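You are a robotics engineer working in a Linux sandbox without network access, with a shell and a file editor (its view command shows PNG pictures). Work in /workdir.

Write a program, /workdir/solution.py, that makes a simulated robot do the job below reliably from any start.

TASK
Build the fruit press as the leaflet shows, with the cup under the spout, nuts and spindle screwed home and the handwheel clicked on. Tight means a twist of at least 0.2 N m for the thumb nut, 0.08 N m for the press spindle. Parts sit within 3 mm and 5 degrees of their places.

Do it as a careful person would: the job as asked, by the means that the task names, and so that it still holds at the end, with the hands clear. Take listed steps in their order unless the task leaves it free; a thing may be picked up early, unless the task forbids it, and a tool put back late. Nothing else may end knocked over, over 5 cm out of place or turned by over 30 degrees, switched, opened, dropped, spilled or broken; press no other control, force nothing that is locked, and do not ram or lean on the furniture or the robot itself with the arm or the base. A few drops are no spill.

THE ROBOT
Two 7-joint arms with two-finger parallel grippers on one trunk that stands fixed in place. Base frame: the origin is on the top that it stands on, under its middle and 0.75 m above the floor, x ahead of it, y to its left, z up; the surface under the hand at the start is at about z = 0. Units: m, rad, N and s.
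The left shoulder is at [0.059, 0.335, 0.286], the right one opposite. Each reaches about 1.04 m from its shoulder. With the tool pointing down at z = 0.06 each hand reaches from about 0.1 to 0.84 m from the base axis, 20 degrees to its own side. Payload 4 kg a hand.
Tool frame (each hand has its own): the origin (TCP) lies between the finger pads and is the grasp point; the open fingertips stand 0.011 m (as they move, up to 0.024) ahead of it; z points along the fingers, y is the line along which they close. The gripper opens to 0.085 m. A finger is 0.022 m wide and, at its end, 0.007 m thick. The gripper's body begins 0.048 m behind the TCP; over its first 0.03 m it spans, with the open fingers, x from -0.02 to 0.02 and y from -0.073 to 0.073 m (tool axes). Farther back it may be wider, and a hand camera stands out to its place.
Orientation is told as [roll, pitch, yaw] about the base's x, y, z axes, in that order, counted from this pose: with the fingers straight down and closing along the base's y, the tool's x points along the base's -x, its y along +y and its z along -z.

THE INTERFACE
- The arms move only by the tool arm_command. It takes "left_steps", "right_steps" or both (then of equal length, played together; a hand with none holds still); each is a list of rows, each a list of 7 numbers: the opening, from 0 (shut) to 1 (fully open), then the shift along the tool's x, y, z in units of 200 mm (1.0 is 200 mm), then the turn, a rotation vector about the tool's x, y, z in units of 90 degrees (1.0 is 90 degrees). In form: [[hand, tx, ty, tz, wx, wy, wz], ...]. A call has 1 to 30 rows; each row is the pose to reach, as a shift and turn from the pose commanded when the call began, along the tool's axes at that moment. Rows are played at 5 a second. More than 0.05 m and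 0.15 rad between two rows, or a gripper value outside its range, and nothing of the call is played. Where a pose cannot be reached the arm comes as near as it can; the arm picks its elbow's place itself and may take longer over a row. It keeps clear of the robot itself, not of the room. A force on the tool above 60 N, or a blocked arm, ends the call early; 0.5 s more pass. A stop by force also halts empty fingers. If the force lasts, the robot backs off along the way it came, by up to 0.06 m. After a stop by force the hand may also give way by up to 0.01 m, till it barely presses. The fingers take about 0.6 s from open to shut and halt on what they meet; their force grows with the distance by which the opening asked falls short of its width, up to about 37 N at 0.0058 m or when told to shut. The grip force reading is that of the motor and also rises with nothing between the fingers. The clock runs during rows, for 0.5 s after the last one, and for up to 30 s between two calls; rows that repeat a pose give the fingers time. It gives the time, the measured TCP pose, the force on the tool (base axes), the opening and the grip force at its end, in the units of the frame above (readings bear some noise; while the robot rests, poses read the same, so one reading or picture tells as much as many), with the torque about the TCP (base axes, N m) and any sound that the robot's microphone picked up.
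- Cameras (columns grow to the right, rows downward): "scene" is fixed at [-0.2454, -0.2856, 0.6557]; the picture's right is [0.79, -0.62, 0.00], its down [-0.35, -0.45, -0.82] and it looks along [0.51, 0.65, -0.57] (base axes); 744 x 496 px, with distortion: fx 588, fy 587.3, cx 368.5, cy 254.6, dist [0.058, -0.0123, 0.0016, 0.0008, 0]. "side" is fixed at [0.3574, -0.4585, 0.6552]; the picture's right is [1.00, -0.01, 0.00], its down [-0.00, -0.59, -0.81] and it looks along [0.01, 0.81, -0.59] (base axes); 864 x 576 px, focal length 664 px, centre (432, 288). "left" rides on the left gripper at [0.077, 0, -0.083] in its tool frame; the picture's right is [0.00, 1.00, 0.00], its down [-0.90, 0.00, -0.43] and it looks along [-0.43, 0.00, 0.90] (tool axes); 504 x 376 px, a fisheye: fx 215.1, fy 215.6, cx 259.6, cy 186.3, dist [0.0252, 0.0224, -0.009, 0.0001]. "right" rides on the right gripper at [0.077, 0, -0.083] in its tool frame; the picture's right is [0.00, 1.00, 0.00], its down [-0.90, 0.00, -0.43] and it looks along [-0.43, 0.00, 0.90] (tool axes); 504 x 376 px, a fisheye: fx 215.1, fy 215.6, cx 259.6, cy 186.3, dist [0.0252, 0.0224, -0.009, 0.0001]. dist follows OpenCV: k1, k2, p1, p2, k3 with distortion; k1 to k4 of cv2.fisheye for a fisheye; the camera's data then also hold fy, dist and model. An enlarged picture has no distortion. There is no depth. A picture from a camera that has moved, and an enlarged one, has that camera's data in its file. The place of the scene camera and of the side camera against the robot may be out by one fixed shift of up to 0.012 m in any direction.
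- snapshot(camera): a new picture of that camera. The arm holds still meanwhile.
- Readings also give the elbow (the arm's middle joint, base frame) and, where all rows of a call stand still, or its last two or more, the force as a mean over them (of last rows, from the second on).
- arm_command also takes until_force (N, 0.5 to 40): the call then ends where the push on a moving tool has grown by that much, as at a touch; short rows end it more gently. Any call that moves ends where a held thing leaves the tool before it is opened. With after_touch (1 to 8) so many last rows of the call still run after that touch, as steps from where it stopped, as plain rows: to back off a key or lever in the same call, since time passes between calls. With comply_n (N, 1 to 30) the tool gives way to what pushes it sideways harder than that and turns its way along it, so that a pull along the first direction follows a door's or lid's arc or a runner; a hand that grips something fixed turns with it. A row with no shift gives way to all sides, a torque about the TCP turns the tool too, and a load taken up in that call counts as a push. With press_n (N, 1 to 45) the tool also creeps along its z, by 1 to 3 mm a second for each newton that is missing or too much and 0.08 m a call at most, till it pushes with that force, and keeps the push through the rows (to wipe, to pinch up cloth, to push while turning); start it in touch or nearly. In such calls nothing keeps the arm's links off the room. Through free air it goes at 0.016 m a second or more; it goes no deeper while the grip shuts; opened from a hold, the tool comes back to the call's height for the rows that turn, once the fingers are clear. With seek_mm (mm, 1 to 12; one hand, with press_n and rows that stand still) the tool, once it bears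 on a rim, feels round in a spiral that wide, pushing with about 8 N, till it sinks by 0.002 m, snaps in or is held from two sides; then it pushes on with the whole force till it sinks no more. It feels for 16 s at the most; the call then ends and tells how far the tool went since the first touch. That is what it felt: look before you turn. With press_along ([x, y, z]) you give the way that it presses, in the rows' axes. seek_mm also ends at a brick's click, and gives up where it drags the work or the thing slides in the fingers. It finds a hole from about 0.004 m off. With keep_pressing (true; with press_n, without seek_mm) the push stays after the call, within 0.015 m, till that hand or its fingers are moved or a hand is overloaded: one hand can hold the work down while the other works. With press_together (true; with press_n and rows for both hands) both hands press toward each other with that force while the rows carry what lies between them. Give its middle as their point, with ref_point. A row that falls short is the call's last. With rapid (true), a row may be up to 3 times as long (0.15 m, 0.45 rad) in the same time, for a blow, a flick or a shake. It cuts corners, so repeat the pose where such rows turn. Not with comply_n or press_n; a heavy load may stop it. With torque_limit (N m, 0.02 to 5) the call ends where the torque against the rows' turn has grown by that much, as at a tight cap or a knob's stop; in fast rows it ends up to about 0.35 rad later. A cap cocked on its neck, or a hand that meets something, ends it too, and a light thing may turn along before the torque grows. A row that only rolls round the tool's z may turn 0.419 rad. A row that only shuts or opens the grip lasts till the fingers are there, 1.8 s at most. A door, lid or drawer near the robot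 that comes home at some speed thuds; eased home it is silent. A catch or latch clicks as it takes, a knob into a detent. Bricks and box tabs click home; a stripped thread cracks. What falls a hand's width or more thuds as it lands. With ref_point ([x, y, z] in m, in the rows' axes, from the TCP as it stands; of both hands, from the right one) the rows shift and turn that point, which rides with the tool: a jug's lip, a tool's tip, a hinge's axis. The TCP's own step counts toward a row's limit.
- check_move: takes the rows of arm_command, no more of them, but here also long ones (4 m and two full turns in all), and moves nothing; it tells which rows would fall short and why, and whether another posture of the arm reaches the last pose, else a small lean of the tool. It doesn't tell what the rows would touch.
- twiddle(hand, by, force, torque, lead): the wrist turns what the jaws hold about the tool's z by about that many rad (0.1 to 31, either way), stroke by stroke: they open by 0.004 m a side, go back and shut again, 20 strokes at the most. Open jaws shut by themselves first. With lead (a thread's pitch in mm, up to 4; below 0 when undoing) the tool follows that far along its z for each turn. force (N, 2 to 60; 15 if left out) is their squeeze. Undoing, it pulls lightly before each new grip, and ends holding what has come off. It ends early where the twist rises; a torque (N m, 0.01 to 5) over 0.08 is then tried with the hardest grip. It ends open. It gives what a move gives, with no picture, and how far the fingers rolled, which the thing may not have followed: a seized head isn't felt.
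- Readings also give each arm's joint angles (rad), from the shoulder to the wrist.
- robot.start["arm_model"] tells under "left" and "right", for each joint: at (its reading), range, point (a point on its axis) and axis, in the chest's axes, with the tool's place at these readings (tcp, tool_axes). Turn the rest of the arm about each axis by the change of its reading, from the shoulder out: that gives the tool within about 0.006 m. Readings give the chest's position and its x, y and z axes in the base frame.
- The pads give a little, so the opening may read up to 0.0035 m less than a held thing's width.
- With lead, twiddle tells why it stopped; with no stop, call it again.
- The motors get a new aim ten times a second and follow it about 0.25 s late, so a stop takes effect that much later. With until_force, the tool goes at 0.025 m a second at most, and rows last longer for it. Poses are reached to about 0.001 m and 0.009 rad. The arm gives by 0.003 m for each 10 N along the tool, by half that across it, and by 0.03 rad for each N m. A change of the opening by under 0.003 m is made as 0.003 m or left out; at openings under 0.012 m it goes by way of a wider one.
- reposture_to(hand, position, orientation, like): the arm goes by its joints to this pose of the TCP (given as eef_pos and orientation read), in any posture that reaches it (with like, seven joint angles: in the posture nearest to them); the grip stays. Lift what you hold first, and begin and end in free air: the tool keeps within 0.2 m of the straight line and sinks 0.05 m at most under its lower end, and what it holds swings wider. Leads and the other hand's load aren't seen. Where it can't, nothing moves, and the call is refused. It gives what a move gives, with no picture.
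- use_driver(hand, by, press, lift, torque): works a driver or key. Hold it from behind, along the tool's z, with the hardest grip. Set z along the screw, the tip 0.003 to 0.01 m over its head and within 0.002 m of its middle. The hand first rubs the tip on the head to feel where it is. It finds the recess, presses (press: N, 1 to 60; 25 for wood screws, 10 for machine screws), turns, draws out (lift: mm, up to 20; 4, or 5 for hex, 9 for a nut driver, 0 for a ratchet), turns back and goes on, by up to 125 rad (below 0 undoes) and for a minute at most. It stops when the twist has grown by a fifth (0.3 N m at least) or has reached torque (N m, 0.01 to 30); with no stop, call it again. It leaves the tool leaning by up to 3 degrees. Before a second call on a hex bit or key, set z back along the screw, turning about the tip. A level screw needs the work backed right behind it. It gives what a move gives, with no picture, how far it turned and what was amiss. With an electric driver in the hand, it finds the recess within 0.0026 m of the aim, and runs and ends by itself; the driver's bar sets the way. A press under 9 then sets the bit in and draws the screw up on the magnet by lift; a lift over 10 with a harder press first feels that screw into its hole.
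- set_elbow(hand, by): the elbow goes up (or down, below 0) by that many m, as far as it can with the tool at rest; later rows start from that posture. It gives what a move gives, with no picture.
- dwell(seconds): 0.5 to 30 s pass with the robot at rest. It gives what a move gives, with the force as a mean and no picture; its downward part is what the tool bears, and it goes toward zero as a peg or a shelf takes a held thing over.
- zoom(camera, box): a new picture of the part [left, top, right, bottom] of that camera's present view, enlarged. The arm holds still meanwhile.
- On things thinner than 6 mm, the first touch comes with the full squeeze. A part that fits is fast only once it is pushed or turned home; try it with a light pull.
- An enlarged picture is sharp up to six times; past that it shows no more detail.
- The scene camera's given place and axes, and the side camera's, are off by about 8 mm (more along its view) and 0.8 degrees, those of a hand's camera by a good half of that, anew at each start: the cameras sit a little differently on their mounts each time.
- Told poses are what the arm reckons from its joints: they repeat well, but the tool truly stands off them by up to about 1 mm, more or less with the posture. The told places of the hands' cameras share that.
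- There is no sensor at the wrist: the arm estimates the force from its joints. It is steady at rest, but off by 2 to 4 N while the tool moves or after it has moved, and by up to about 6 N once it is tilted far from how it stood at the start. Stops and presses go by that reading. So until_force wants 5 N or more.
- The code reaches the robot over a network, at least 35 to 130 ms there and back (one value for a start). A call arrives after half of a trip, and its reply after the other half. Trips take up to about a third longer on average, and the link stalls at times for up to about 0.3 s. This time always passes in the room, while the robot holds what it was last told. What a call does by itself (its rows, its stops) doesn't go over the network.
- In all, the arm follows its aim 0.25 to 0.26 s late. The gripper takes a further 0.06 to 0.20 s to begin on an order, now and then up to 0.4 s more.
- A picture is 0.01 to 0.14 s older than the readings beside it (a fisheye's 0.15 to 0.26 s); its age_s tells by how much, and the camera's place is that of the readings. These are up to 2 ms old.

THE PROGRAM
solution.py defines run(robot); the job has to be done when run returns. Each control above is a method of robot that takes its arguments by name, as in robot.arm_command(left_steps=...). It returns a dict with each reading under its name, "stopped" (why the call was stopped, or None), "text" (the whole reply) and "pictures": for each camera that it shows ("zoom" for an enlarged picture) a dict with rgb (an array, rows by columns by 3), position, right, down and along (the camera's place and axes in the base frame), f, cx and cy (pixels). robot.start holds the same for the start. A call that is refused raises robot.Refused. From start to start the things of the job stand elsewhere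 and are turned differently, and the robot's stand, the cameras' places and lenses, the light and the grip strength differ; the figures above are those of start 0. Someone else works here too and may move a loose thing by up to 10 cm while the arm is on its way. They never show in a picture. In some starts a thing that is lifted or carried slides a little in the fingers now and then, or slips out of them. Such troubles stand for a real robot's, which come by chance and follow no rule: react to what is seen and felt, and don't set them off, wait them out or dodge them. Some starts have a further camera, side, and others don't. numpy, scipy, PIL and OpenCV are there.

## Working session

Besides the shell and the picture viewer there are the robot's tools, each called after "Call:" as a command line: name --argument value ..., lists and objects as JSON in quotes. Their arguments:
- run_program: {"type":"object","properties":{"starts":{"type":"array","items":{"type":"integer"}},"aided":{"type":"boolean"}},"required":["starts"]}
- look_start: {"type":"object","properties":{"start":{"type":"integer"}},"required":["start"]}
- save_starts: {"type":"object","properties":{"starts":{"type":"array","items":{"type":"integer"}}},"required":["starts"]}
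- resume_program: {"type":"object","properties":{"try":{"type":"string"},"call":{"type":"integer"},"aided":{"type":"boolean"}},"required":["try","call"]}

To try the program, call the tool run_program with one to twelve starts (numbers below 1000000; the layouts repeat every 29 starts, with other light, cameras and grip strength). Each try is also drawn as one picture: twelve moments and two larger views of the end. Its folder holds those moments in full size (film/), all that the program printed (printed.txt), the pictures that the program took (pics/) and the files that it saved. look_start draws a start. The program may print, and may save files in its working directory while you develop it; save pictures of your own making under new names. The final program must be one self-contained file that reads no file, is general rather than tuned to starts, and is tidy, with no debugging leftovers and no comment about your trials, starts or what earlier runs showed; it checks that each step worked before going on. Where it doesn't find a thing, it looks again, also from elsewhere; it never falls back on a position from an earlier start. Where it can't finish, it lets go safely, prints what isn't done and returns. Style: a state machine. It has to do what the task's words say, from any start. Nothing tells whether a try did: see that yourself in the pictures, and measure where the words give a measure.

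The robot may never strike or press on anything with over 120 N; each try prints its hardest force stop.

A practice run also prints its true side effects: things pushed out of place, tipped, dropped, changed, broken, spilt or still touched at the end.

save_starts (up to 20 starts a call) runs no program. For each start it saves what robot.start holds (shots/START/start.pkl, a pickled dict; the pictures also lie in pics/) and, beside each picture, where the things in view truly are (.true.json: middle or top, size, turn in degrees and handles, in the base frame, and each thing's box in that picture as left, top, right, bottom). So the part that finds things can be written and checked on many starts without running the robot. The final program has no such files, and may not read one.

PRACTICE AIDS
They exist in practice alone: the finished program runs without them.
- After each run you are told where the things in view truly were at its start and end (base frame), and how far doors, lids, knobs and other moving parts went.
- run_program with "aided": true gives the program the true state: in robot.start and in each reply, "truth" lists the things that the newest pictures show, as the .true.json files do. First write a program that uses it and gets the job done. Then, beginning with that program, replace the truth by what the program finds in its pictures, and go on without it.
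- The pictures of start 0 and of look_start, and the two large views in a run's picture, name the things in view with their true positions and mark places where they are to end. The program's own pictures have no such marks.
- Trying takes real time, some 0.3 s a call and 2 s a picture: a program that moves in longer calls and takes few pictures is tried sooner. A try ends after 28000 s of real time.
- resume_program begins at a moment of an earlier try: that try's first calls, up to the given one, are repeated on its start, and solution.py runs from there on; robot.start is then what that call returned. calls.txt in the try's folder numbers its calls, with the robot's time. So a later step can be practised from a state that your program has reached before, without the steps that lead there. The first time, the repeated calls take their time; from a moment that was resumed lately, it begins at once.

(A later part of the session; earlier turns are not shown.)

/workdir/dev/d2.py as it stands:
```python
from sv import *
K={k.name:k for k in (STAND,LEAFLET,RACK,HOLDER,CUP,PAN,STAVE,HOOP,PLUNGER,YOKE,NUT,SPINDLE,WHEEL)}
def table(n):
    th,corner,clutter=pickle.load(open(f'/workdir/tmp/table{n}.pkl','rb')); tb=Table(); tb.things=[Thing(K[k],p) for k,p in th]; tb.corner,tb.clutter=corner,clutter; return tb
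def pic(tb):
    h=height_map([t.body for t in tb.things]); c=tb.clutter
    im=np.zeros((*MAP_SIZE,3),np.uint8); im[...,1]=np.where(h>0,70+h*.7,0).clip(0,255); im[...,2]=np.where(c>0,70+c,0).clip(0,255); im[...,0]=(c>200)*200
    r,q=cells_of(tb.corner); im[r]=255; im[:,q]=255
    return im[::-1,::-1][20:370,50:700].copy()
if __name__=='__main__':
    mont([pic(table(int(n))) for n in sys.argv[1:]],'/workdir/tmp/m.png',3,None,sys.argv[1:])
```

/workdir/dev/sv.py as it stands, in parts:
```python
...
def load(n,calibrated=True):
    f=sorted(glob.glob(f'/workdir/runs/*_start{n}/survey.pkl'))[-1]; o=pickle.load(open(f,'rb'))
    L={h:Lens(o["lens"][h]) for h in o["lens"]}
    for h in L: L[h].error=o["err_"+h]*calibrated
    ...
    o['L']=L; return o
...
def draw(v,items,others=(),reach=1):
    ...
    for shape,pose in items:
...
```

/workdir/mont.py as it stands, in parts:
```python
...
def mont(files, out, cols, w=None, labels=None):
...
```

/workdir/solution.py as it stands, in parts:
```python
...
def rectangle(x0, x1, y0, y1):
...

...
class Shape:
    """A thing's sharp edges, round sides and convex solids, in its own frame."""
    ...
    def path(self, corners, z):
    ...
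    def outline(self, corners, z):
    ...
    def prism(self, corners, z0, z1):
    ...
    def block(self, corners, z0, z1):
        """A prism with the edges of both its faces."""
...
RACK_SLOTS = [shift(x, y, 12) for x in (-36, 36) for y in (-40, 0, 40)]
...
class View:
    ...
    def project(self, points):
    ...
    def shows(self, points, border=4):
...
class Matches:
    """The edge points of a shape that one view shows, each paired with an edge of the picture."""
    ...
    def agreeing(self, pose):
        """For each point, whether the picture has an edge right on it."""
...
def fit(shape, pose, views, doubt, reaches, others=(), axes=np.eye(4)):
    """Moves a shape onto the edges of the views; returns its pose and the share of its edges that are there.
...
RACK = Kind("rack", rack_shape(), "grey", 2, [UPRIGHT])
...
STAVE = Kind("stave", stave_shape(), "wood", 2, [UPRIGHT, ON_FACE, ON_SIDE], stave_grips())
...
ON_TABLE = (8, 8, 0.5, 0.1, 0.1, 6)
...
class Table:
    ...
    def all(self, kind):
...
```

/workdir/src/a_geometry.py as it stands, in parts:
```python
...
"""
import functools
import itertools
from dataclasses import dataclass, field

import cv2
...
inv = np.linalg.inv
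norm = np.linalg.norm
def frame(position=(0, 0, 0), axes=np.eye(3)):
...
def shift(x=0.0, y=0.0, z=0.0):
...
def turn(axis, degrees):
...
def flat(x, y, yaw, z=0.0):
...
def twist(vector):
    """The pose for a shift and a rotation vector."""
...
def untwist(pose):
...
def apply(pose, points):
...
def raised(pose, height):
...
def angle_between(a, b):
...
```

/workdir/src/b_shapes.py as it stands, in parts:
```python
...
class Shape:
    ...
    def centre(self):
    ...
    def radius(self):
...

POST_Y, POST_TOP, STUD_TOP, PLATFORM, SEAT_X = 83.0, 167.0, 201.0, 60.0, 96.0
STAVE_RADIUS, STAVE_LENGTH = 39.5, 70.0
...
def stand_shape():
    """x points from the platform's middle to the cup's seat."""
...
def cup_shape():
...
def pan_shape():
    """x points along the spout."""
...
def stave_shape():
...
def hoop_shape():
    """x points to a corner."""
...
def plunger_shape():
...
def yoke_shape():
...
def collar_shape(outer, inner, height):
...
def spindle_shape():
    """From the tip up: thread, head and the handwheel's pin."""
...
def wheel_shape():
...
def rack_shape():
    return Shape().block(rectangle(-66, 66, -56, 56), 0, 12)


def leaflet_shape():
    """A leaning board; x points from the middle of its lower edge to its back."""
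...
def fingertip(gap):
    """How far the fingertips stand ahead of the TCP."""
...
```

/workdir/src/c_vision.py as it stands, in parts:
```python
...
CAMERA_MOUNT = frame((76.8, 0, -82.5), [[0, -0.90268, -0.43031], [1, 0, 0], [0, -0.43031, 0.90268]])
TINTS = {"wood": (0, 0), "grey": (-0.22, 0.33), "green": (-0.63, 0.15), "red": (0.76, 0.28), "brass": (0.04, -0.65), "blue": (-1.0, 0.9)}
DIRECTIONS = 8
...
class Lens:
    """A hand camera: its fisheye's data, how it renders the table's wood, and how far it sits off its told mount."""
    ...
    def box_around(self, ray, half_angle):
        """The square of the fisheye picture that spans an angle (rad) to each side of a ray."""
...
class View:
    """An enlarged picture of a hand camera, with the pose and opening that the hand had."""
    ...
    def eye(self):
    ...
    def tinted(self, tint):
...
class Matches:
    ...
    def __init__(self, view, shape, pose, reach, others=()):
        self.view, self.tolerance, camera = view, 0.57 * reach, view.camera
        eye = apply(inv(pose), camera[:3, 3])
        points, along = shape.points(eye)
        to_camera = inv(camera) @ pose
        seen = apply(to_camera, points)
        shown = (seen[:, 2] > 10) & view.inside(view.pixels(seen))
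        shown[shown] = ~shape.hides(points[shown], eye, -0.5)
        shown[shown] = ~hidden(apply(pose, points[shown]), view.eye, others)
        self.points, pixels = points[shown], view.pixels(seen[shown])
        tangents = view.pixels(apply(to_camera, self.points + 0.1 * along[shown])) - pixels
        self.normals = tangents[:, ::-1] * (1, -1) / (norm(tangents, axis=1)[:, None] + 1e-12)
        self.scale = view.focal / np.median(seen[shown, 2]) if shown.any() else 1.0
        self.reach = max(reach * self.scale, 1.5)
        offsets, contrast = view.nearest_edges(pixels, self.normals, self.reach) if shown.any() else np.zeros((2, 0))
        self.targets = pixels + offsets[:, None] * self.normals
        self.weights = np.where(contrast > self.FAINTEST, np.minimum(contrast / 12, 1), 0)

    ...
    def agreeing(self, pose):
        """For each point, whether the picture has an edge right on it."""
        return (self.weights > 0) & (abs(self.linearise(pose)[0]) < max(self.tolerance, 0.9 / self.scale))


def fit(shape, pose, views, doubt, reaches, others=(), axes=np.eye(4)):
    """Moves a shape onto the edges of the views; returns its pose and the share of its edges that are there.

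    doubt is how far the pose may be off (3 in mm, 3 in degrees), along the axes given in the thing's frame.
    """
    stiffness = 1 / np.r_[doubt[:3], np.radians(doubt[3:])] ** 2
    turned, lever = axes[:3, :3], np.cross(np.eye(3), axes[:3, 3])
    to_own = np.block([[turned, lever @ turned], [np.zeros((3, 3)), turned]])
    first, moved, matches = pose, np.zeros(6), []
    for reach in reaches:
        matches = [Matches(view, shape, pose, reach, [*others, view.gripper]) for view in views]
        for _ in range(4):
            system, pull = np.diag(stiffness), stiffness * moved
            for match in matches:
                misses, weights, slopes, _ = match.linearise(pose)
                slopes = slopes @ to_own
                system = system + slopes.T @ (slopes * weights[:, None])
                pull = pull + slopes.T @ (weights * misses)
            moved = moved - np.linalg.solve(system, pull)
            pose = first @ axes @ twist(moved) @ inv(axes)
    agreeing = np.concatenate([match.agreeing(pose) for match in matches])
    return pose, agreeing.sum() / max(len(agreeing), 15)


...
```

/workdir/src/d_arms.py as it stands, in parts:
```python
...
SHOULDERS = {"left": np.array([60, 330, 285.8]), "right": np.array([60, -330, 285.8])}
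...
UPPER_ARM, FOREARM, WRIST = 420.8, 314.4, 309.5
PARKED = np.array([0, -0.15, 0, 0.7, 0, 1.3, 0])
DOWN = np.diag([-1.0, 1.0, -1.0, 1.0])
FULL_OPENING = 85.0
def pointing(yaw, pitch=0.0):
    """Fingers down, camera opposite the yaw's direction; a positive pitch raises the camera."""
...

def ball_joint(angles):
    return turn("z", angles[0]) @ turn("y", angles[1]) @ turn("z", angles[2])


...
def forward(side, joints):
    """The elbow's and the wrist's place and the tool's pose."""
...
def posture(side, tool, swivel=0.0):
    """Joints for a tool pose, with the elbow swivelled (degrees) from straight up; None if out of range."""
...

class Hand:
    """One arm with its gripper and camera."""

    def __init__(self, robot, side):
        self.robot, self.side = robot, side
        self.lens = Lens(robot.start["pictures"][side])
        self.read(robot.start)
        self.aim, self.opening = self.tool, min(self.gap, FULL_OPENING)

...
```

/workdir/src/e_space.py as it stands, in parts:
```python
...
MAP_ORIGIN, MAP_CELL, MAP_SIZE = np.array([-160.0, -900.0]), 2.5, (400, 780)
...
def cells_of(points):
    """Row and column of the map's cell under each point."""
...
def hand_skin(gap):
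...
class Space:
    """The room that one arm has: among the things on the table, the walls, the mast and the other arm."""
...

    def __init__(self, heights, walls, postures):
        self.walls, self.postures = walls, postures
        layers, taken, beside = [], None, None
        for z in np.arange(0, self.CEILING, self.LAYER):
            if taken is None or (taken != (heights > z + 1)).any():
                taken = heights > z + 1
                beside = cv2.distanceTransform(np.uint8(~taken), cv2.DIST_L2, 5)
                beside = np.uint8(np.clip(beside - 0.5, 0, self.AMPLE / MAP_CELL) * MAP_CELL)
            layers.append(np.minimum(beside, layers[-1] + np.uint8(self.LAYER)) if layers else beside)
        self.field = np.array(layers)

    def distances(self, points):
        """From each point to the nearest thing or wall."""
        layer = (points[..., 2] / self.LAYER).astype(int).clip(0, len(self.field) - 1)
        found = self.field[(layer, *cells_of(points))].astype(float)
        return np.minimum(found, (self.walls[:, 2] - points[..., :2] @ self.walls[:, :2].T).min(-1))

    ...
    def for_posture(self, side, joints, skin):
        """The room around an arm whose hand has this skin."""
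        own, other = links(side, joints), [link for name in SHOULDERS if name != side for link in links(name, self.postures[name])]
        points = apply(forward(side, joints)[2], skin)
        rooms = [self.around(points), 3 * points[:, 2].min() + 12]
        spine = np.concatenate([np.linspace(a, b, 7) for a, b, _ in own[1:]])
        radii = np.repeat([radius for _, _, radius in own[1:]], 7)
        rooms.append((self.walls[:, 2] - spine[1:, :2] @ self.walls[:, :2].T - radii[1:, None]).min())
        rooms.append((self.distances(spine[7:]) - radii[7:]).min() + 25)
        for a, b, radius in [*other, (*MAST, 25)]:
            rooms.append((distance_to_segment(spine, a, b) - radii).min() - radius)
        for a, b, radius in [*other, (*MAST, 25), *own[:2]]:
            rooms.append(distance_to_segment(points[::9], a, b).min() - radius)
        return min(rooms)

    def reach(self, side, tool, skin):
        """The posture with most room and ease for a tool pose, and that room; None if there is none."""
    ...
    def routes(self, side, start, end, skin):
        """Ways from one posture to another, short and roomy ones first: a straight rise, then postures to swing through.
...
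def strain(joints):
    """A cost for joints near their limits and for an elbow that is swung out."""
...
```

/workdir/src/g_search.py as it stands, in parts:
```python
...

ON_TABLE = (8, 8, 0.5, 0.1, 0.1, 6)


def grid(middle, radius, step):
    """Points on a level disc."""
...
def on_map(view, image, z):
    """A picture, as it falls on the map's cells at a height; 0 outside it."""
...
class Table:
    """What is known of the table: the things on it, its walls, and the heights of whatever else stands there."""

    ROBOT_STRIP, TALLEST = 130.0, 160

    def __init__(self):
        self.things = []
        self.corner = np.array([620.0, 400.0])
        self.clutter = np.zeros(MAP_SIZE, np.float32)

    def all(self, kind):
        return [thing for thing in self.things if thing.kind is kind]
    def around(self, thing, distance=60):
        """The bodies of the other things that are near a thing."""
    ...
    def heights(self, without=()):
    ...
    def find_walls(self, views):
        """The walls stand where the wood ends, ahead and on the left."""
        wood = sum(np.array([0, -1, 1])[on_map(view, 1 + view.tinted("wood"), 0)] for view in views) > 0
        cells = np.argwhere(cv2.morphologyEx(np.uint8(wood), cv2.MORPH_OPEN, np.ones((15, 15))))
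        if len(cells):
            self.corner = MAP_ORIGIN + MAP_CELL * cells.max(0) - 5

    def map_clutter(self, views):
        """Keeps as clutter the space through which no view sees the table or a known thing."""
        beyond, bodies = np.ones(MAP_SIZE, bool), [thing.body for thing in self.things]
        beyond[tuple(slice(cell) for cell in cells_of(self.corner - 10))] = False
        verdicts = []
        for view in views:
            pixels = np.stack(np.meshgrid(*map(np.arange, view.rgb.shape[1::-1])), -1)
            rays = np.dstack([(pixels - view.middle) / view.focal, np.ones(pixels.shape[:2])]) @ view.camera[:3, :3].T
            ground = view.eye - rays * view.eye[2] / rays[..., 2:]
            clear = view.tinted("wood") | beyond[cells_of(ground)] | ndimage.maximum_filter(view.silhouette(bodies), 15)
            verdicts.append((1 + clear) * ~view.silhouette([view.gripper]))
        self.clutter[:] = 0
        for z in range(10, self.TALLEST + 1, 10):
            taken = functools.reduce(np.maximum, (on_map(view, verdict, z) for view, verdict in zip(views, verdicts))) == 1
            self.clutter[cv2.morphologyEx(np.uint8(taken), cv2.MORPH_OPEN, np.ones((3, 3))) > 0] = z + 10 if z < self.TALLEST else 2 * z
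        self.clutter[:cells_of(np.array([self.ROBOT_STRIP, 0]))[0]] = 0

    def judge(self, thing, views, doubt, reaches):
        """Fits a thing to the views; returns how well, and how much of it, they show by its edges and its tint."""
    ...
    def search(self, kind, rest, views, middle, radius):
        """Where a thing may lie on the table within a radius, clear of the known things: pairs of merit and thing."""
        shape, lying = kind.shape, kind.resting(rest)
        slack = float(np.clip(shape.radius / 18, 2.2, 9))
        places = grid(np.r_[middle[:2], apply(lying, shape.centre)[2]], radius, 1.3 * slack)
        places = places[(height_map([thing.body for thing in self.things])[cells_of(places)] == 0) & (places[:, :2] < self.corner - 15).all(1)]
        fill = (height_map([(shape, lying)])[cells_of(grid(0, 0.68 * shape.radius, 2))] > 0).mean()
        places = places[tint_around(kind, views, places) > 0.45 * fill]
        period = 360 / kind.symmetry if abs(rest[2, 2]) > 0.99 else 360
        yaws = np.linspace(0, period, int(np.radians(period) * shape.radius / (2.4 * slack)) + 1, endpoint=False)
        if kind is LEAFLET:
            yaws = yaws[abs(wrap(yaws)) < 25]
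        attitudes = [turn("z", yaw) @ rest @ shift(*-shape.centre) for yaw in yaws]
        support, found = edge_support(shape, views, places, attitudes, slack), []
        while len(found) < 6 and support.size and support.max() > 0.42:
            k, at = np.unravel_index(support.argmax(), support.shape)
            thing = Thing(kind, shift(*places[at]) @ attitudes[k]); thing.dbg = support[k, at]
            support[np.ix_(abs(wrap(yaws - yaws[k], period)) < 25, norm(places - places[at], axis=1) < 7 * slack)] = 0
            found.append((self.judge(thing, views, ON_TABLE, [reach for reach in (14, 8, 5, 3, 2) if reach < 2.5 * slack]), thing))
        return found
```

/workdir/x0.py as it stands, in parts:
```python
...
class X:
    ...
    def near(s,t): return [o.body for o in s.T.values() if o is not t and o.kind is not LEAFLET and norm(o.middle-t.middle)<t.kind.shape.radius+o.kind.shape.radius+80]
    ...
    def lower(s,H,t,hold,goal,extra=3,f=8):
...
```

View /workdir/tmp/m.png

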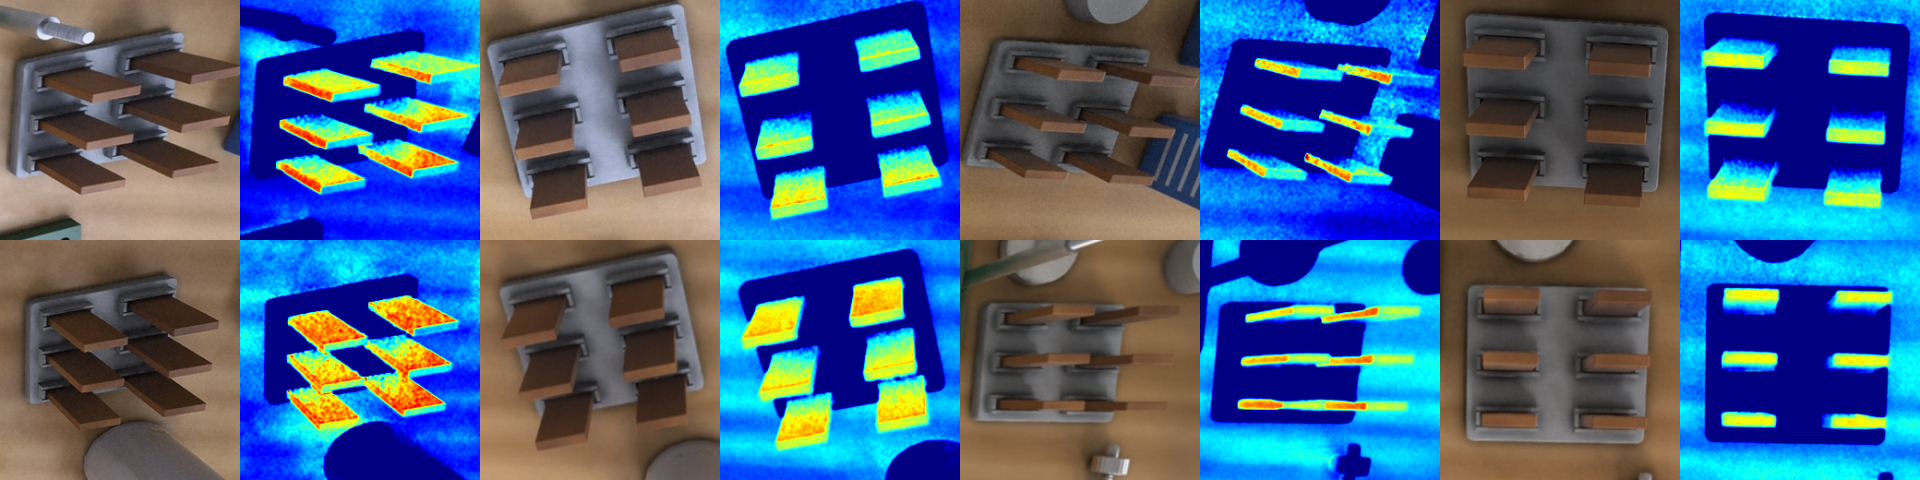

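```bash
cd /workdir; sed -n '/^def run/,$p' runs/016_start34/solution.py | cut -c1-330; cd dev; cat > s9.py <<'E'
from sv import *
from d2 import table
ims=[]
for n in (0,13):
  o=load(n); tb=table(n); R=tb.all(RACK)[0]; vs=[v for p in o['survey'] for v in p['views'] if v.shows(R.middle,60)]
  for v in vs[:3]:
    P,sc=fit(STAVE.shape,R.pose,[v],ON_TABLE,(1,)); 
    sh=Shape().block(rectangle(-66,66,-56,56),0,12)
    for s in RACK_SLOTS: sh.outline(rectangle(-18,18,-4,4)+s[:2,3],82)
    P,sc=fit(sh,R.pose,[v],ON_TABLE,(8,5,3,2,1.5)); res=[]
    for h in (18,20,22,24,26):
      for w in (6,7,8,9):
        k=Shape().prism(rectangle(-66,66,-56,56),0,12)
        for s in RACK_SLOTS: k.path(np.array([(-22,w),(22,w)])+s[:2,3],h).path(np.array([(-22,-w),(22,-w)])+s[:2,3],h)
        m=Matches(v,k,P,1,[(STAVE.shape,P@s) for s in RACK_SLOTS]); res.append((round(m.agreeing(P).mean(),2),h,w))
    print(n,round(sc,2),sorted(res)[-3:])
    u=np.int32(v.project(R.middle)); x0,y0=(u-130).clip(0,244); ims.append(cv2.resize(draw(v,[(sh,P)],reach=1.5)[y0:y0+260,x0:x0+260],None,fx=2,fy=2))
mont(ims,'/workdir/tmp/m.png',3)
E
python3 s9.py
```

```text
def run(robot):
    s=X(robot); T=s.T
    try:
        s.calibrate('left'); s.calibrate('right'); S=T['stand']; P=T['pan']
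        def do(n,goal,ref,h0,rad,lift=40,extra=3,**k):
            t=T[n]; h,g,goal=s.plan(t,[goal],**k); H,hold=s.pick(t,h,g,lift)
            hold,goal=s.hover(H,t,hold,goal,ref,h0,rad=(apply(goal,(0,0,rad[0])),rad[1])); s.lower(H,t,hold,goal,extra); s.release(H,t,g); print('RESULT',n,diff(goal,t.pose)); s.save('s_'+n)
        do('cup',S.pose@shift(SEAT_X,0,14),S,10,(20,70))
        do('pan',S.pose@shift(0,0,PLATFORM),S,14,(0,100))
        for k,az in enumerate((90,-90,30,-30,150,-150)): do(f'stave{k}',P.pose@turn('z',az)@shift(STAVE_RADIUS,0,4)@turn('z',90),P,22,(10,55),80)
        do('hoop',P.pose@shift(z=62),P,18,(-30,80))
        do('plunger',P.pose@shift(z=16),T['hoop'],68,(62,60))
        do('yoke',S.pose@shift(z=POST_TOP)@turn('z',90),S,40,(0,130))
    finally: s.save('end')
0 0.92 [(np.float64(0.87), 20, 6), (np.float64(0.87), 24, 7), (np.float64(1.0), 22, 6)]
0 0.91 [(np.float64(0.98), 22, 6), (np.float64(0.99), 18, 6), (np.float64(0.99), 20, 6)]
0 0.76 [(np.float64(0.86), 26, 8), (np.float64(0.87), 24, 7), (np.float64(0.99), 22, 6)]
13 0.57 [(np.float64(0.85), 26, 7), (np.float64(0.9), 20, 6), (np.float64(0.96), 22, 6)]
13 0.73 [(np.float64(0.94), 24, 6), (np.float64(0.96), 22, 6), (np.float64(0.97), 20, 6)]
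13 0.87 [(np.float64(0.96), 22, 6), (np.float64(0.97), 24, 6), (np.float64(0.97), 26, 6)]
```

View /workdir/tmp/m.png

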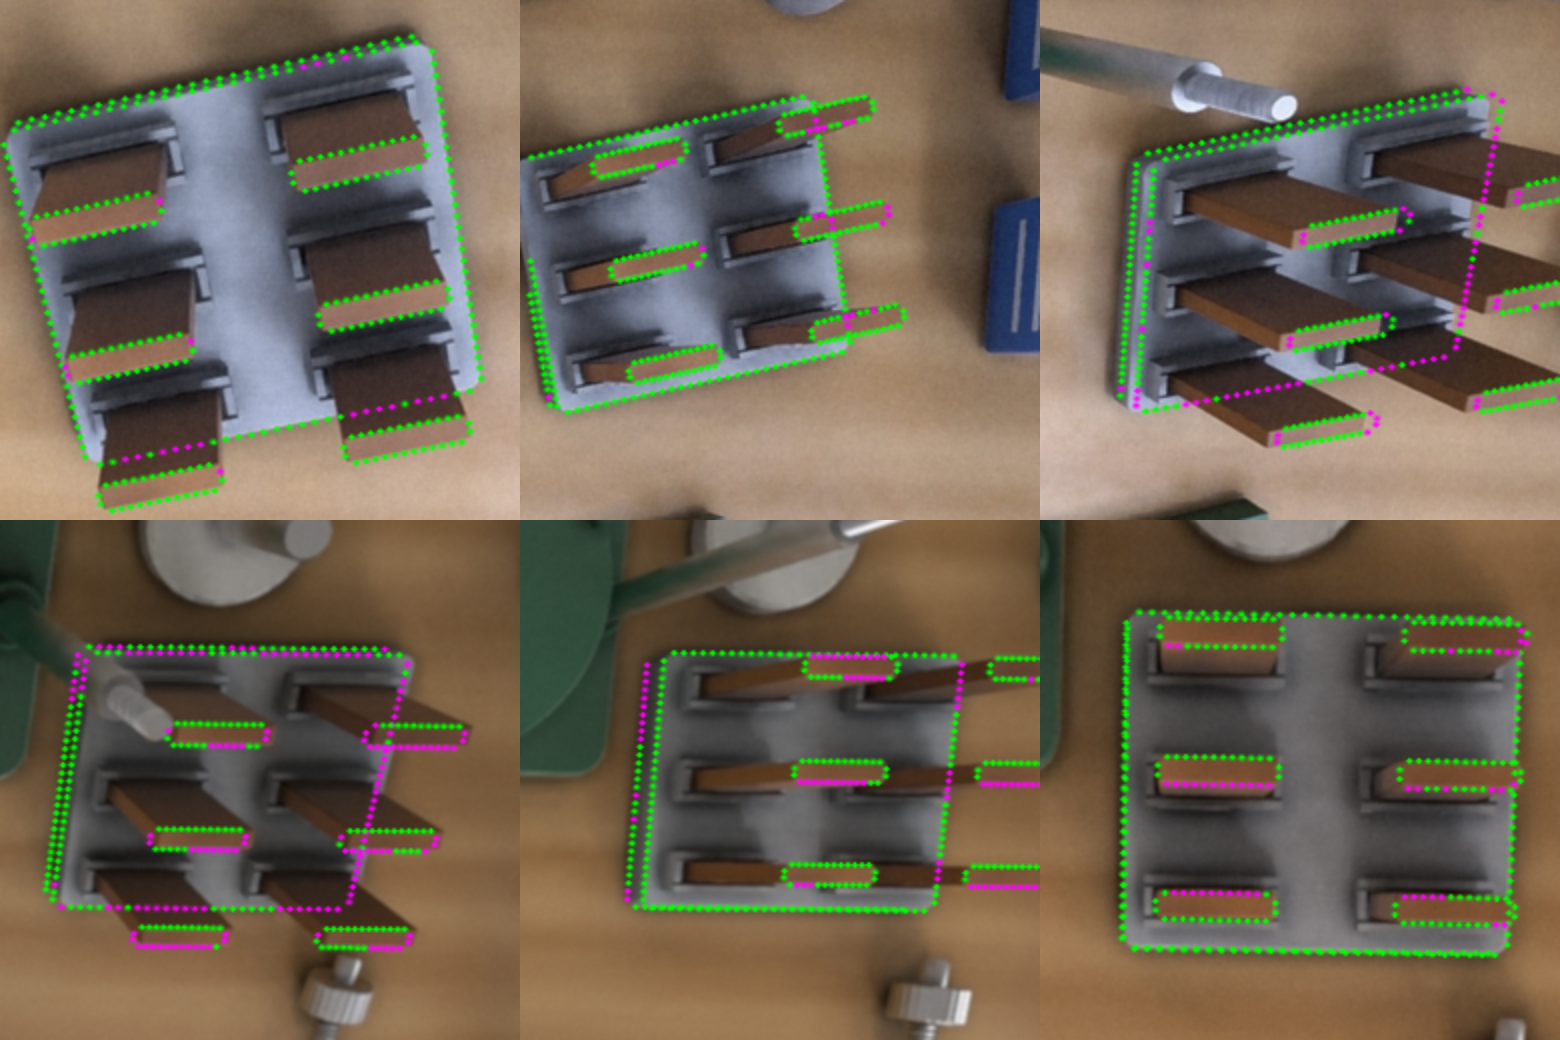

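```bash
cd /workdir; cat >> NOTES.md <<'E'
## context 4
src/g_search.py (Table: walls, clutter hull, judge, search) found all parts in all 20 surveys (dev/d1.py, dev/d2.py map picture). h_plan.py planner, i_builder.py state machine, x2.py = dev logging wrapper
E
python3 - <<'E'
p='/workdir/src/a_geometry.py'; s=open(p).read()
s=s.replace("import functools\nimport itertools\nfrom dataclasses import dataclass, field\n","import functools\nfrom dataclasses import dataclass, field, replace\nfrom enum import Enum, auto\n")
open(p,'w').write(s)

p='/workdir/src/b_shapes.py'; s=open(p).read()
s=s.replace("83.0, 167.0, 201.0","83.0, 165.0, 201.0")
s=s.replace('''    return Shape().block(rectangle(-66, 66, -56, 56), 0, 12)
''','''    shape = Shape().block(rectangle(-64.5, 64.5, -54.5, 54.5), 0, 12)
    for slot in RACK_SLOTS:
        corners = rectangle(-22, 22, -6.5, 6.5) + slot[:2, 3]
        shape.prism(corners, 12, 22).path(corners[:2], 22).path(corners[2:], 22)
    return shape
''')
open(p,'w').write(s)

p='/workdir/src/c_vision.py'; s=open(p).read()
s=s.replace('''TINTS = {"wood": (0, 0), "grey"''','''TINTS = {"wood": (0, 0), "oak": (0.14, 0), "grey"''')
s=s.replace("self.view, self.tolerance, camera = view, 0.57 * reach, view.camera","self.view, camera = view, view.camera")
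s=s.replace("< max(self.tolerance, 0.9 / self.scale))","< max(1.0, 0.9 / self.scale))")
s=s.replace('''    agreeing = np.concatenate([match.agreeing(pose) for match in matches])
''','''    agreeing = np.concatenate([Matches(view, shape, pose, 1.6, [*others, view.gripper]).agreeing(pose) for view in views])
''')
s=s.replace("first, moved, matches = pose, np.zeros(6), []","first, moved = pose, np.zeros(6)")
open(p,'w').write(s)

p='/workdir/src/d_arms.py'; s=open(p).read()
s=s.replace("PARKED = np.array([0, -0.15, 0, 0.7, 0, 1.3, 0])","PARKED = np.array([0.1, 0.05, 0, 0.6, 0, 1.3, 0])")
old=s[s.index("class Hand:"):]
s=s.replace(old,'''class Setback(Exception):
    """Something did not go as planned."""


class Slipped(Setback):
    """The held part has left the fingers."""


class Hand:
    """One arm with its gripper and camera."""

    def __init__(self, robot, side):
        self.robot, self.side = robot, side
        self.lens = Lens(robot.start["pictures"][side])
        self.read(robot.start)
        self.aim, self.opening = self.tool, min(self.gap, FULL_OPENING)
        self.held_width = None

    def read(self, reply):
        def reading(name):
            return np.array(reply[f"{self.side}_{name}"], float)

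        axes = Rotation.from_euler("xyz", reading("orientation")).as_matrix()
        self.tool = frame(1000 * reading("eef_pos"), axes) @ DOWN
        self.joints, self.gap = reading("joint angles"), 1000 * float(reading("finger_gap"))
        self.reply = reply

    def holds(self, width):
        return max(width - 5, width / 2) < self.gap < width + 5

    def call(self, control, **arguments):
        """Works a control; afterwards the aim is where the tool is. Returns whether a stop that was asked for came."""
        self.read(getattr(self.robot, control)(**arguments))
        self.aim, stopped = self.tool, self.reply["stopped"]
        if self.held_width and (not self.holds(self.held_width) or "left the tool" in (stopped or "")):
            raise Slipped("the part slipped out of the fingers")
        if stopped and not {"until_force", "torque"} & set(arguments):
            raise Setback(stopped)
        return bool(stopped)

    def play(self, poses, **options):
        """Plays one row for each pose."""
        steps = [untwist(inv(self.aim) @ pose) / np.repeat([200, np.pi / 2], 3) for pose in poses]
        rows = [[self.opening / FULL_OPENING, *map(float, step)] for step in steps]
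        stopped = self.call("arm_command", **{f"{self.side}_steps": rows}, **options)
        if not stopped and "press_n" not in options:
            self.aim = poses[-1]
        return stopped

    def move(self, goal, pace=30.0, settle=2, **options):
        """Goes straight to a pose, by about pace mm a row."""
        start, way = self.aim, untwist(inv(self.aim) @ goal)
        count = int(max(norm(way[:3]) / pace, norm(way[3:]) / 0.13)) + 1
        poses = [start @ twist(way * k / count) for k in range(1, count + 1)] + [goal] * settle
        return any(self.play(poses[first:first + 30], **options) for first in range(0, len(poses), 30))

    def feel(self, goal, force=12.0, pace=5.0):
        """Goes slowly to a pose; returns whether it touched something on the way."""
        return self.move(goal, pace, until_force=force)

    def home_in(self, goal):
        """Goes to a pose near by, and takes up what the joints' friction leaves over."""
        for _ in range(5):
            miss = untwist(inv(self.tool) @ goal)
            if norm(miss[:3]) < 0.35 and norm(miss[3:]) < 0.005:
                break
            if norm(miss[:3]) < 6:
                self.move(self.aim @ twist(miss))
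            elif self.feel(self.aim @ twist(miss)):
                raise Setback("the hand touched something on its way")

    def rise(self, height):
        self.move(raised(self.aim, height), pace=12)

    def set_opening(self, opening):
        self.opening, self.held_width = float(np.clip(opening, 0, FULL_OPENING)), None
        if abs(self.gap - self.opening) > 1.5:
            self.play([self.aim] * 3)

    def swing(self, joints, halvings=2):
        """Goes by the joints to a posture."""
        tool = forward(self.side, joints)[2]
        angles = Rotation.from_matrix((tool @ DOWN)[:3, :3]).as_euler("xyz")
        try:
            self.call("reposture_to", hand=self.side, position=(tool[:3, 3] / 1000).tolist(), orientation=angles.tolist(), like=joints.tolist())
        except self.robot.Refused:
            if not halvings:
                raise
            self.swing((self.joints + joints) / 2, halvings - 1)
            self.swing(joints, halvings - 1)
        self.aim = tool

    def zoom(self, box):
        return View(self.robot.zoom(camera=self.side, box=box)["pictures"]["zoom"], self.lens, self.tool[:3, 3], self.gap)

    def look(self, point, radius):
        """An enlarged picture of the ball around a point."""
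        ray = apply(inv(self.tool @ self.lens.mount), point)
        return self.zoom(self.lens.box_around(ray, np.arctan2(radius, norm(ray))))

    def look_about(self):
        """Six enlarged pictures that cover what lies beyond the fingers."""
        middle = int(self.lens.data["cx"])
        return [self.zoom([middle + left, top, middle + left + 120, top + 120]) for left in (-170, -60, 50) for top in (0, 110)]
''')
open(p,'w').write(s)
E
cat > src/f_parts.py <<'E'


# ---------------------------------------------------------------------------------------- parts


@dataclass(eq=False)
class Pinch:
    """Where the pads meet a part: they close along the y axis of the place, and their tips pass it by up to reach."""

    place: np.ndarray
    width: float
    play: float
    reach: float
    cost: float = 0.0

    @property
    def opening(self):
        return min(self.width + 2 * self.play, FULL_OPENING)

    def grip(self, pitch, depth):
        """The tool's pose in the part's frame."""
        return self.place @ pointing(0, pitch) @ shift(z=depth - fingertip(self.width))


@dataclass(eq=False)
class Kind:
    """A sort of thing: its shape and tint, how often it repeats itself round its z axis, how it can lie and be held."""

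    name: str
    shape: Shape
    tint: str
    symmetry: int
    rests: list
    pinches: list = field(default_factory=list)
    reversible: bool = False
    lookalikes: list = field(default_factory=list)

    @functools.cached_property
    def turns(self):
        """The changes of pose that leave it as it is."""
        ends = [np.eye(4), shift(z=2 * self.shape.centre[2]) @ OVERTURNED][:1 + self.reversible]
        return [end @ turn("z", 360 * k / self.symmetry) for end in ends for k in range(self.symmetry)]

    def resting(self, rest):
        """The pose on the table with the middle over the origin."""
        pose = rest @ shift(*-self.shape.centre)
        return raised(pose, -apply(pose, self.shape.vertices)[:, 2].min())


ROUND = 24
UPRIGHT, ON_FACE, ON_SIDE, OVERTURNED = np.eye(4), turn("x", 90), turn("y", 90), turn("y", 180)
STAND = Kind("stand", stand_shape(), "green", 1, [UPRIGHT])
LEAFLET = Kind("leaflet", leaflet_shape(), "grey", 1, [UPRIGHT])
RACK = Kind("rack", rack_shape(), "grey", 2, [UPRIGHT])
HOLDER = Kind("holder", collar_shape(26, 7.4, 30), "grey", ROUND, [UPRIGHT])
CUP = Kind("cup", cup_shape(), "grey", ROUND, [UPRIGHT, ON_SIDE, OVERTURNED], [Pinch(shift(z=21), 42, 9, 7)])
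PAN = Kind("pan", pan_shape(), "grey", 1, [UPRIGHT],
           [Pinch(turn("z", azimuth) @ flat(60.6, 0, yaw, 18), 3.5, 2, 6.5) for azimuth in (180, 120, -120, 60, -60) for yaw in (90, -90)],
           lookalikes=[turn("z", azimuth) for azimuth in range(60, 360, 60)])
STAVE = Kind("stave", stave_shape(), "oak", 2, [UPRIGHT, ON_FACE, ON_SIDE],
             [Pinch(shift(z=60), 8, 7, 8), Pinch(flat(0, 0, 90, 60), 36, 6, 8, cost=3)], reversible=True)
HOOP = Kind("hoop", hoop_shape(), "grey", 6, [UPRIGHT], [Pinch(turn("z", 30) @ flat(42.5, 0, yaw, 13), 12, 5, 6) for yaw in (90, -90)])
PLUNGER = Kind("plunger", plunger_shape(), "grey", ROUND, [UPRIGHT, turn("y", 111)], [Pinch(shift(z=68), 18, 8, 7)])
YOKE = Kind("yoke", yoke_shape(), "green", 2, [UPRIGHT], [Pinch(shift(x, 0, 10), 30, 8, 7, cost=abs(x) / 6) for x in (0, 35, -35)])
NUT = Kind("nut", collar_shape(13.8, 4.2, 16), "brass", ROUND, [UPRIGHT, ON_SIDE], [Pinch(shift(z=8), 27.6, 8, 5)], reversible=True)
SPINDLE = Kind("spindle", spindle_shape(), "grey", ROUND, [ON_SIDE],
               [Pinch(shift(z=33.5), 28, 8, 5.5), *(Pinch(shift(z=27) @ turn("x", roll), 54, 6, 6, cost=8) for roll in (90, -90))],
               lookalikes=[shift(z=67) @ OVERTURNED])
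WHEEL = Kind("handwheel", wheel_shape(), "red", ROUND, [UPRIGHT, OVERTURNED], [Pinch(shift(z=9), 55, 9, 6)])


@dataclass(eq=False)
class Thing:
    kind: Kind
    pose: np.ndarray

    @property
    def body(self):
        return self.kind.shape, self.pose

    @property
    def middle(self):
        return apply(self.pose, self.kind.shape.centre)

    @property
    def bottom(self):
        return apply(self.pose, self.kind.shape.vertices)[:, 2].min()

    def distance_from(self, pose):
        """How far (mm and degrees) it is from a pose, or from the nearest one that looks the same."""
        shifted = norm(self.middle - apply(pose, self.kind.shape.centre))
        if self.kind.symmetry == ROUND:
            return shifted, min(angle_between((self.pose @ same)[:3, 2], pose[:3, 2]) for same in self.kind.turns[::ROUND])
        return shifted, np.degrees(min(norm(untwist(inv(pose) @ self.pose @ same)[3:]) for same in self.kind.turns))


@dataclass(eq=False)
class Step:
    """One step of the leaflet: a part's place on a base thing, and how it gets there.

    The part is let down from the hover height, after a look at the base within the focus radius. One
    that has to be screwed or pressed home first comes to rest by its perch above the place.
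    """

    name: str
    kind: Kind
    base: Kind
    place: np.ndarray
    hover: float
    focus: float
    perch: float = 0.0
    lead: float = 0.0
    torque: float = 0.0
    part: Thing = None
    done: bool = False
    attempts: int = 0


def leaflet_steps():
    """The staves by the posts come first, while they can be held by their edges."""
    slots = [turn("z", azimuth) @ flat(STAVE_RADIUS, 0, 90, 4) for azimuth in (90, -90, 150, -150, 30, -30)]
    return [
        Step("cup", CUP, STAND, shift(SEAT_X, 0, 14), 10, 70),
        Step("pan", PAN, STAND, shift(z=PLATFORM), 14, 100),
        *(Step(f"stave {number}", STAVE, PAN, slot, 22, 55) for number, slot in enumerate(slots, 1)),
        Step("hoop", HOOP, PAN, shift(z=61), 19, 85),
        Step("plunger", PLUNGER, HOOP, shift(z=-46), 69, 75),
        Step("yoke", YOKE, STAND, flat(0, 0, 90, POST_TOP), 42, 130),
        *(Step(f"thumb nut {number}", NUT, YOKE, shift(x, 0, 16), 28, 70, 8.4, 1.25, 0.3) for number, x in ((1, POST_Y), (2, -POST_Y))),
        Step("spindle", SPINDLE, YOKE, shift(z=-5.5), 36, 70, 12.2, 3.0, 0.15),
        Step("handwheel", WHEEL, YOKE, shift(z=36), 22, 90, 2.8),
    ]
E
cat > src/h_plan.py <<'E'


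# ------------------------------------------------------------------------------------- planning


@dataclass(eq=False)
class Transfer:
    """How one hand takes a part from a source pose to a goal pose; the grip is the tool's pose in the part's frame."""

    cost: float
    side: str
    pinch: Pinch
    grip: np.ndarray
    source: np.ndarray
    goal: np.ndarray


class Planner:
    """Chooses hand and grip for a part, with the other arm parked."""

    PITCHES, STEEPEST, BACK_OFF, DEAREST = range(-144, 145, 12), 64, 30.0, 60.0

    def __init__(self, table, part):
        self.table, self.kind = table, part.kind
        self.space = Space(table.heights(without=[part]), table.corner, dict.fromkeys(SHOULDERS, PARKED))
        self.costs = {}

    def alike(self, pose):
        """The poses that look the same; those of a round part begin with its y axis level."""
        if self.kind.symmetry == ROUND and abs(pose[2, 2]) < 0.99:
            pose = pose @ turn("z", np.degrees(np.arctan2(pose[2, 1], pose[2, 0])))
        return [pose @ same for same in self.kind.turns]

    def takes(self, pinch, pitch, poses):
        """The poses in which this grip comes from above, with what its lean costs and how deep the fingers may go."""
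        found = []
        for pose in poses:
            lean = (pose @ pinch.place @ pointing(0, pitch))[2]
            if -lean[2] > np.cos(np.radians(self.STEEPEST)) and abs(lean[1]) < 0.6:
                room = lean[3] - 11 * abs(lean[0]) - (pinch.opening / 2 + 8) * abs(lean[1]) - Thing(self.kind, pose).bottom - 2
                depth = min(pinch.reach, room / -lean[2])
                if depth > -6:
                    found.append((np.arccos(min(-lean[2], 1)) ** 2 * 8 + 12 * abs(lean[1]) + (pinch.reach - depth) / 4, depth, pose))
        return [take for take in found if take[0] < min(cost for cost, _, _ in found) + 1.5]

    def effort(self, side, tool, opening):
        """What it costs an arm to bring its hand to a pose from above."""
        key = side, opening, tool.round(1).tobytes()
        if key not in self.costs:
            skin, cost = hand_skin(opening), 0.0
            for pose in (tool, raised(tool @ shift(z=-self.BACK_OFF), 60)):
                found = self.space.around(apply(pose, skin)) > -3 and self.space.reach(side, pose, skin)
                if not found or found[1] < -3:
                    cost = np.inf
                    break
                cost += 0.7 * strain(found[0]) + 0.15 * abs(found[0][6]) + max(10 - found[1], 0) ** 2 / 8
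            self.costs[key] = cost
        return self.costs[key]

    def direct(self, source, goal):
        """The best transfer between two poses, or None."""
        ends, grips, best = (self.alike(source), self.alike(goal)), [], None
        for pinch in self.kind.pinches:
            for pitch in self.PITCHES:
                takes = [self.takes(pinch, pitch, poses) for poses in ends]
                if all(takes):
                    grip = pinch.grip(pitch, min(depth for end in takes for _, depth, _ in end))
                    grips.append((pinch.cost + sum(min(take[0] for take in end) for end in takes), pinch, grip, takes))
        for least, pinch, grip, takes in sorted(grips, key=lambda option: option[0]):
            for side in SHOULDERS:
                cost, poses = least, []
                for end in takes:
                    if cost < (best.cost if best else self.DEAREST):
                        effort, pose = min(((self.effort(side, pose @ grip, pinch.opening), pose) for _, _, pose in end), key=lambda option: option[0])
                        cost, poses = cost + effort, [*poses, pose]
                if cost < (best.cost if best else self.DEAREST):
                    best = Transfer(cost, side, pinch, grip, *poses)
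        return best

    def free_spots(self, near):
        """Places on the table with room around them, near ones first."""
        points = grid(np.r_[near[:2], 0], 450, 15)
        points = points[points[:, 0] > 170]
        rooms = cv2.distanceTransform(np.uint8(self.space.field[0] > 0), cv2.DIST_L2, 5)[cells_of(points)] * MAP_CELL
        rooms = np.minimum(rooms, (self.table.corner - points[:, :2]).min(1) - 60) - self.kind.shape.radius
        spots = []
        for k in np.argsort(norm(points[:, :2] - near[:2], axis=1) - 5 * rooms.clip(None, 60)):
            if rooms[k] > 12 and all(norm(points[k] - spot) > 90 for spot in spots):
                spots.append(points[k])
        return spots[:8]

    def relay(self, source, goal):
        """The first of two transfers by way of the table; failing that, one that turns the part nearer to upright."""
        options = []
        for spot in self.free_spots((source[:3, 3] + goal[:3, 3]) / 2):
            for rest in self.kind.rests:
                level = abs(rest[2, 2]) > 0.99
                for yaw in np.arange(0, 360 / self.kind.symmetry if level else 360, 30 if level else 45):
                    stop = flat(*spot[:2], yaw) @ self.kind.resting(rest)
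                    second = self.direct(stop, goal)
                    first = (second or rest[2, 2] > source[2, 2] + 0.5) and self.direct(source, stop)
                    if first:
                        options.append(replace(first, cost=first.cost + (second.cost if second else self.DEAREST)))
            if any(option.cost < 25 for option in options):
                break
        return min(options, key=lambda option: option.cost, default=None)
E
cat > src/i_builder.py <<'E'


# -------------------------------------------------------------------------------- state machine

LOOKOUTS = [("left", 440, 100), ("left", 255, 290), ("left", 440, 500), ("left", 255, 700), ("right", 255, -80), ("right", 440, -300), ("right", 255, -520)]
INVENTORY = [PAN, RACK, *[STAVE] * 6, YOKE, HOOP, PLUNGER, HOLDER, CUP, WHEEL, NUT, NUT, SPINDLE]
COARSE, FINE = (8, 6, 4, 3, 2, 1.5, 1, 0.7), (3, 2, 1.5, 1, 0.7)
LEVEL, LOOSE, IN_HAND = (5, 5, 1, 0.1, 0.1, 4), (3, 3, 2, 3, 3, 3), (4, 4, 4, 6, 6, 6)
CONVINCING, ATTEMPTS = 0.55, 10


class State(Enum):
    SURVEY = auto()
    CALIBRATE = auto()
    TAKE_STOCK = auto()
    CHOOSE = auto()
    SEARCH = auto()
    APPROACH = auto()
    GRIP = auto()
    CARRY = auto()
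    SEAT = auto()
    PUT_DOWN = auto()
    CHECK = auto()
    SCREW = auto()
    PRESS = auto()
    RECOVER = auto()
    FINISH = auto()


class Builder:
    """The state machine: each state is the method of its name, which returns the next state."""

    def __init__(self, robot):
        self.robot, self.table, self.steps = robot, Table(), leaflet_steps()
        self.hands = {side: Hand(robot, side) for side in SHOULDERS}
        self.hand, self.parked = self.hands["left"], set()
        self.scans, self.lost = [], []
        self.step = self.part = self.transfer = self.hold = self.place = None

    def run(self):
        state, setbacks = State.SURVEY, 0
        while state:
            try:
                state = getattr(self, state.name.lower())()
            except (Setback, self.robot.Refused) as setback:
                print(f"{state.name.lower()}: {setback}")
                setbacks += 1
                if state is State.FINISH:
                    break
                if isinstance(setback, Slipped):
                    self.let_slip()
                state = State.RECOVER if setbacks < 4 * ATTEMPTS else State.FINISH
        undone = [step.name for step in self.steps if not step.done]
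        print("Not done: " + ", ".join(undone) if undone else "The fruit press is built.")

    # Moving

    def space(self):
        held = [self.part] if self.hand.held_width else []
        return Space(self.table.heights(without=held), self.table.corner, {side: hand.joints for side, hand in self.hands.items()})

    def skin(self):
        skin = hand_skin(self.hand.gap)
        return np.r_[skin, apply(self.hold, self.part.kind.shape.skin)] if self.hand.held_width else skin

    def travel(self, joints, space):
        hand = self.hand
        route = next(space.routes(hand.side, hand.joints, joints, self.skin()), None)
        if route is None:
            raise Setback("there is no clear way for the arm")
        self.parked.discard(hand.side)
        rise, postures = route
        if rise:
            hand.move(raised(hand.aim, rise), settle=0)
        for station in postures:
            start = hand.joints
            pieces = int((abs(station - start) / (0.9, 0.9, 0.9, 0.9, 0.9, 0.9, 2.5)).max()) + 1
            for piece in range(1, pieces + 1):
                hand.swing(start + (station - start) * piece / pieces)
        if abs(postures[-1] - joints).max() > 0.01:
            hand.move(forward(hand.side, joints)[2])

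    def go(self, tool):
        space = self.space()
        found = space.reach(self.hand.side, tool, self.skin())
        if not found or found[1] < -3:
            raise Setback("the hand has no room where it is to go")
        self.travel(found[0], space)

    def park(self, side):
        if side not in self.parked:
            self.hand = self.hands[side]
            self.travel(PARKED, self.space())
            self.parked.add(side)

    def use(self, side):
        """Works with one hand from now on, with the other arm out of its way."""
        self.park("right" if side == "left" else "left")
        self.hand = self.hands[side]
        return self.hand

    def best_of(self, tools, sides, opening):
        """Of some tool poses with their costs, the one that an arm takes most easily: cost, side and joints."""
        space, options = self.space(), []
        space.postures = dict.fromkeys(SHOULDERS, PARKED)
        for side in sides:
            for cost, tool in tools:
                found = space.reach(side, tool, hand_skin(opening))
                if found and found[1] > 3:
                    options.append((cost + strain(found[0]) - min(found[1], 20) + 2 * (side != self.hand.side), side, found[0]))
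        return min(options, key=lambda option: option[0], default=None)

    def face(self, point, yaw, distance, sides):
        """Points a hand's camera at a point from one side; returns whether it could."""
        tools = []
        for pitch in (0, 12, -12, 24):
            camera = pointing(yaw, pitch) @ CAMERA_MOUNT
            tools.append((abs(pitch) / 6, shift(*point) @ frame(axes=camera[:3, :3]) @ shift(z=-distance) @ inv(CAMERA_MOUNT)))
        best = self.best_of(tools, sides, FULL_OPENING)
        if best:
            self.use(best[1])
            self.travel(best[2], self.space())
        return bool(best)

    # Seeing

    def scan(self):
        """Pictures the whole table from above."""
        self.scans = []
        for side, x, y in LOOKOUTS:
            camera = pointing(180, (440 - x) / 20) @ CAMERA_MOUNT
            camera[:3, 3] = x, y, 650 - x / 4
            if y < self.table.corner[1] - 110:
                self.use(side)
                self.go(camera @ inv(CAMERA_MOUNT))
                self.scans.append(self.hand.look_about())
                self.table.find_walls(self.scans[-1])

    def discover(self, kind, rests):
        """Adds the best match for a kind in the scans to the known things; returns whether there was one."""
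        found = [match for views in self.scans for rest in rests for match in self.table.search(kind, rest, views, (340, views[0].eye[1]), 420)]
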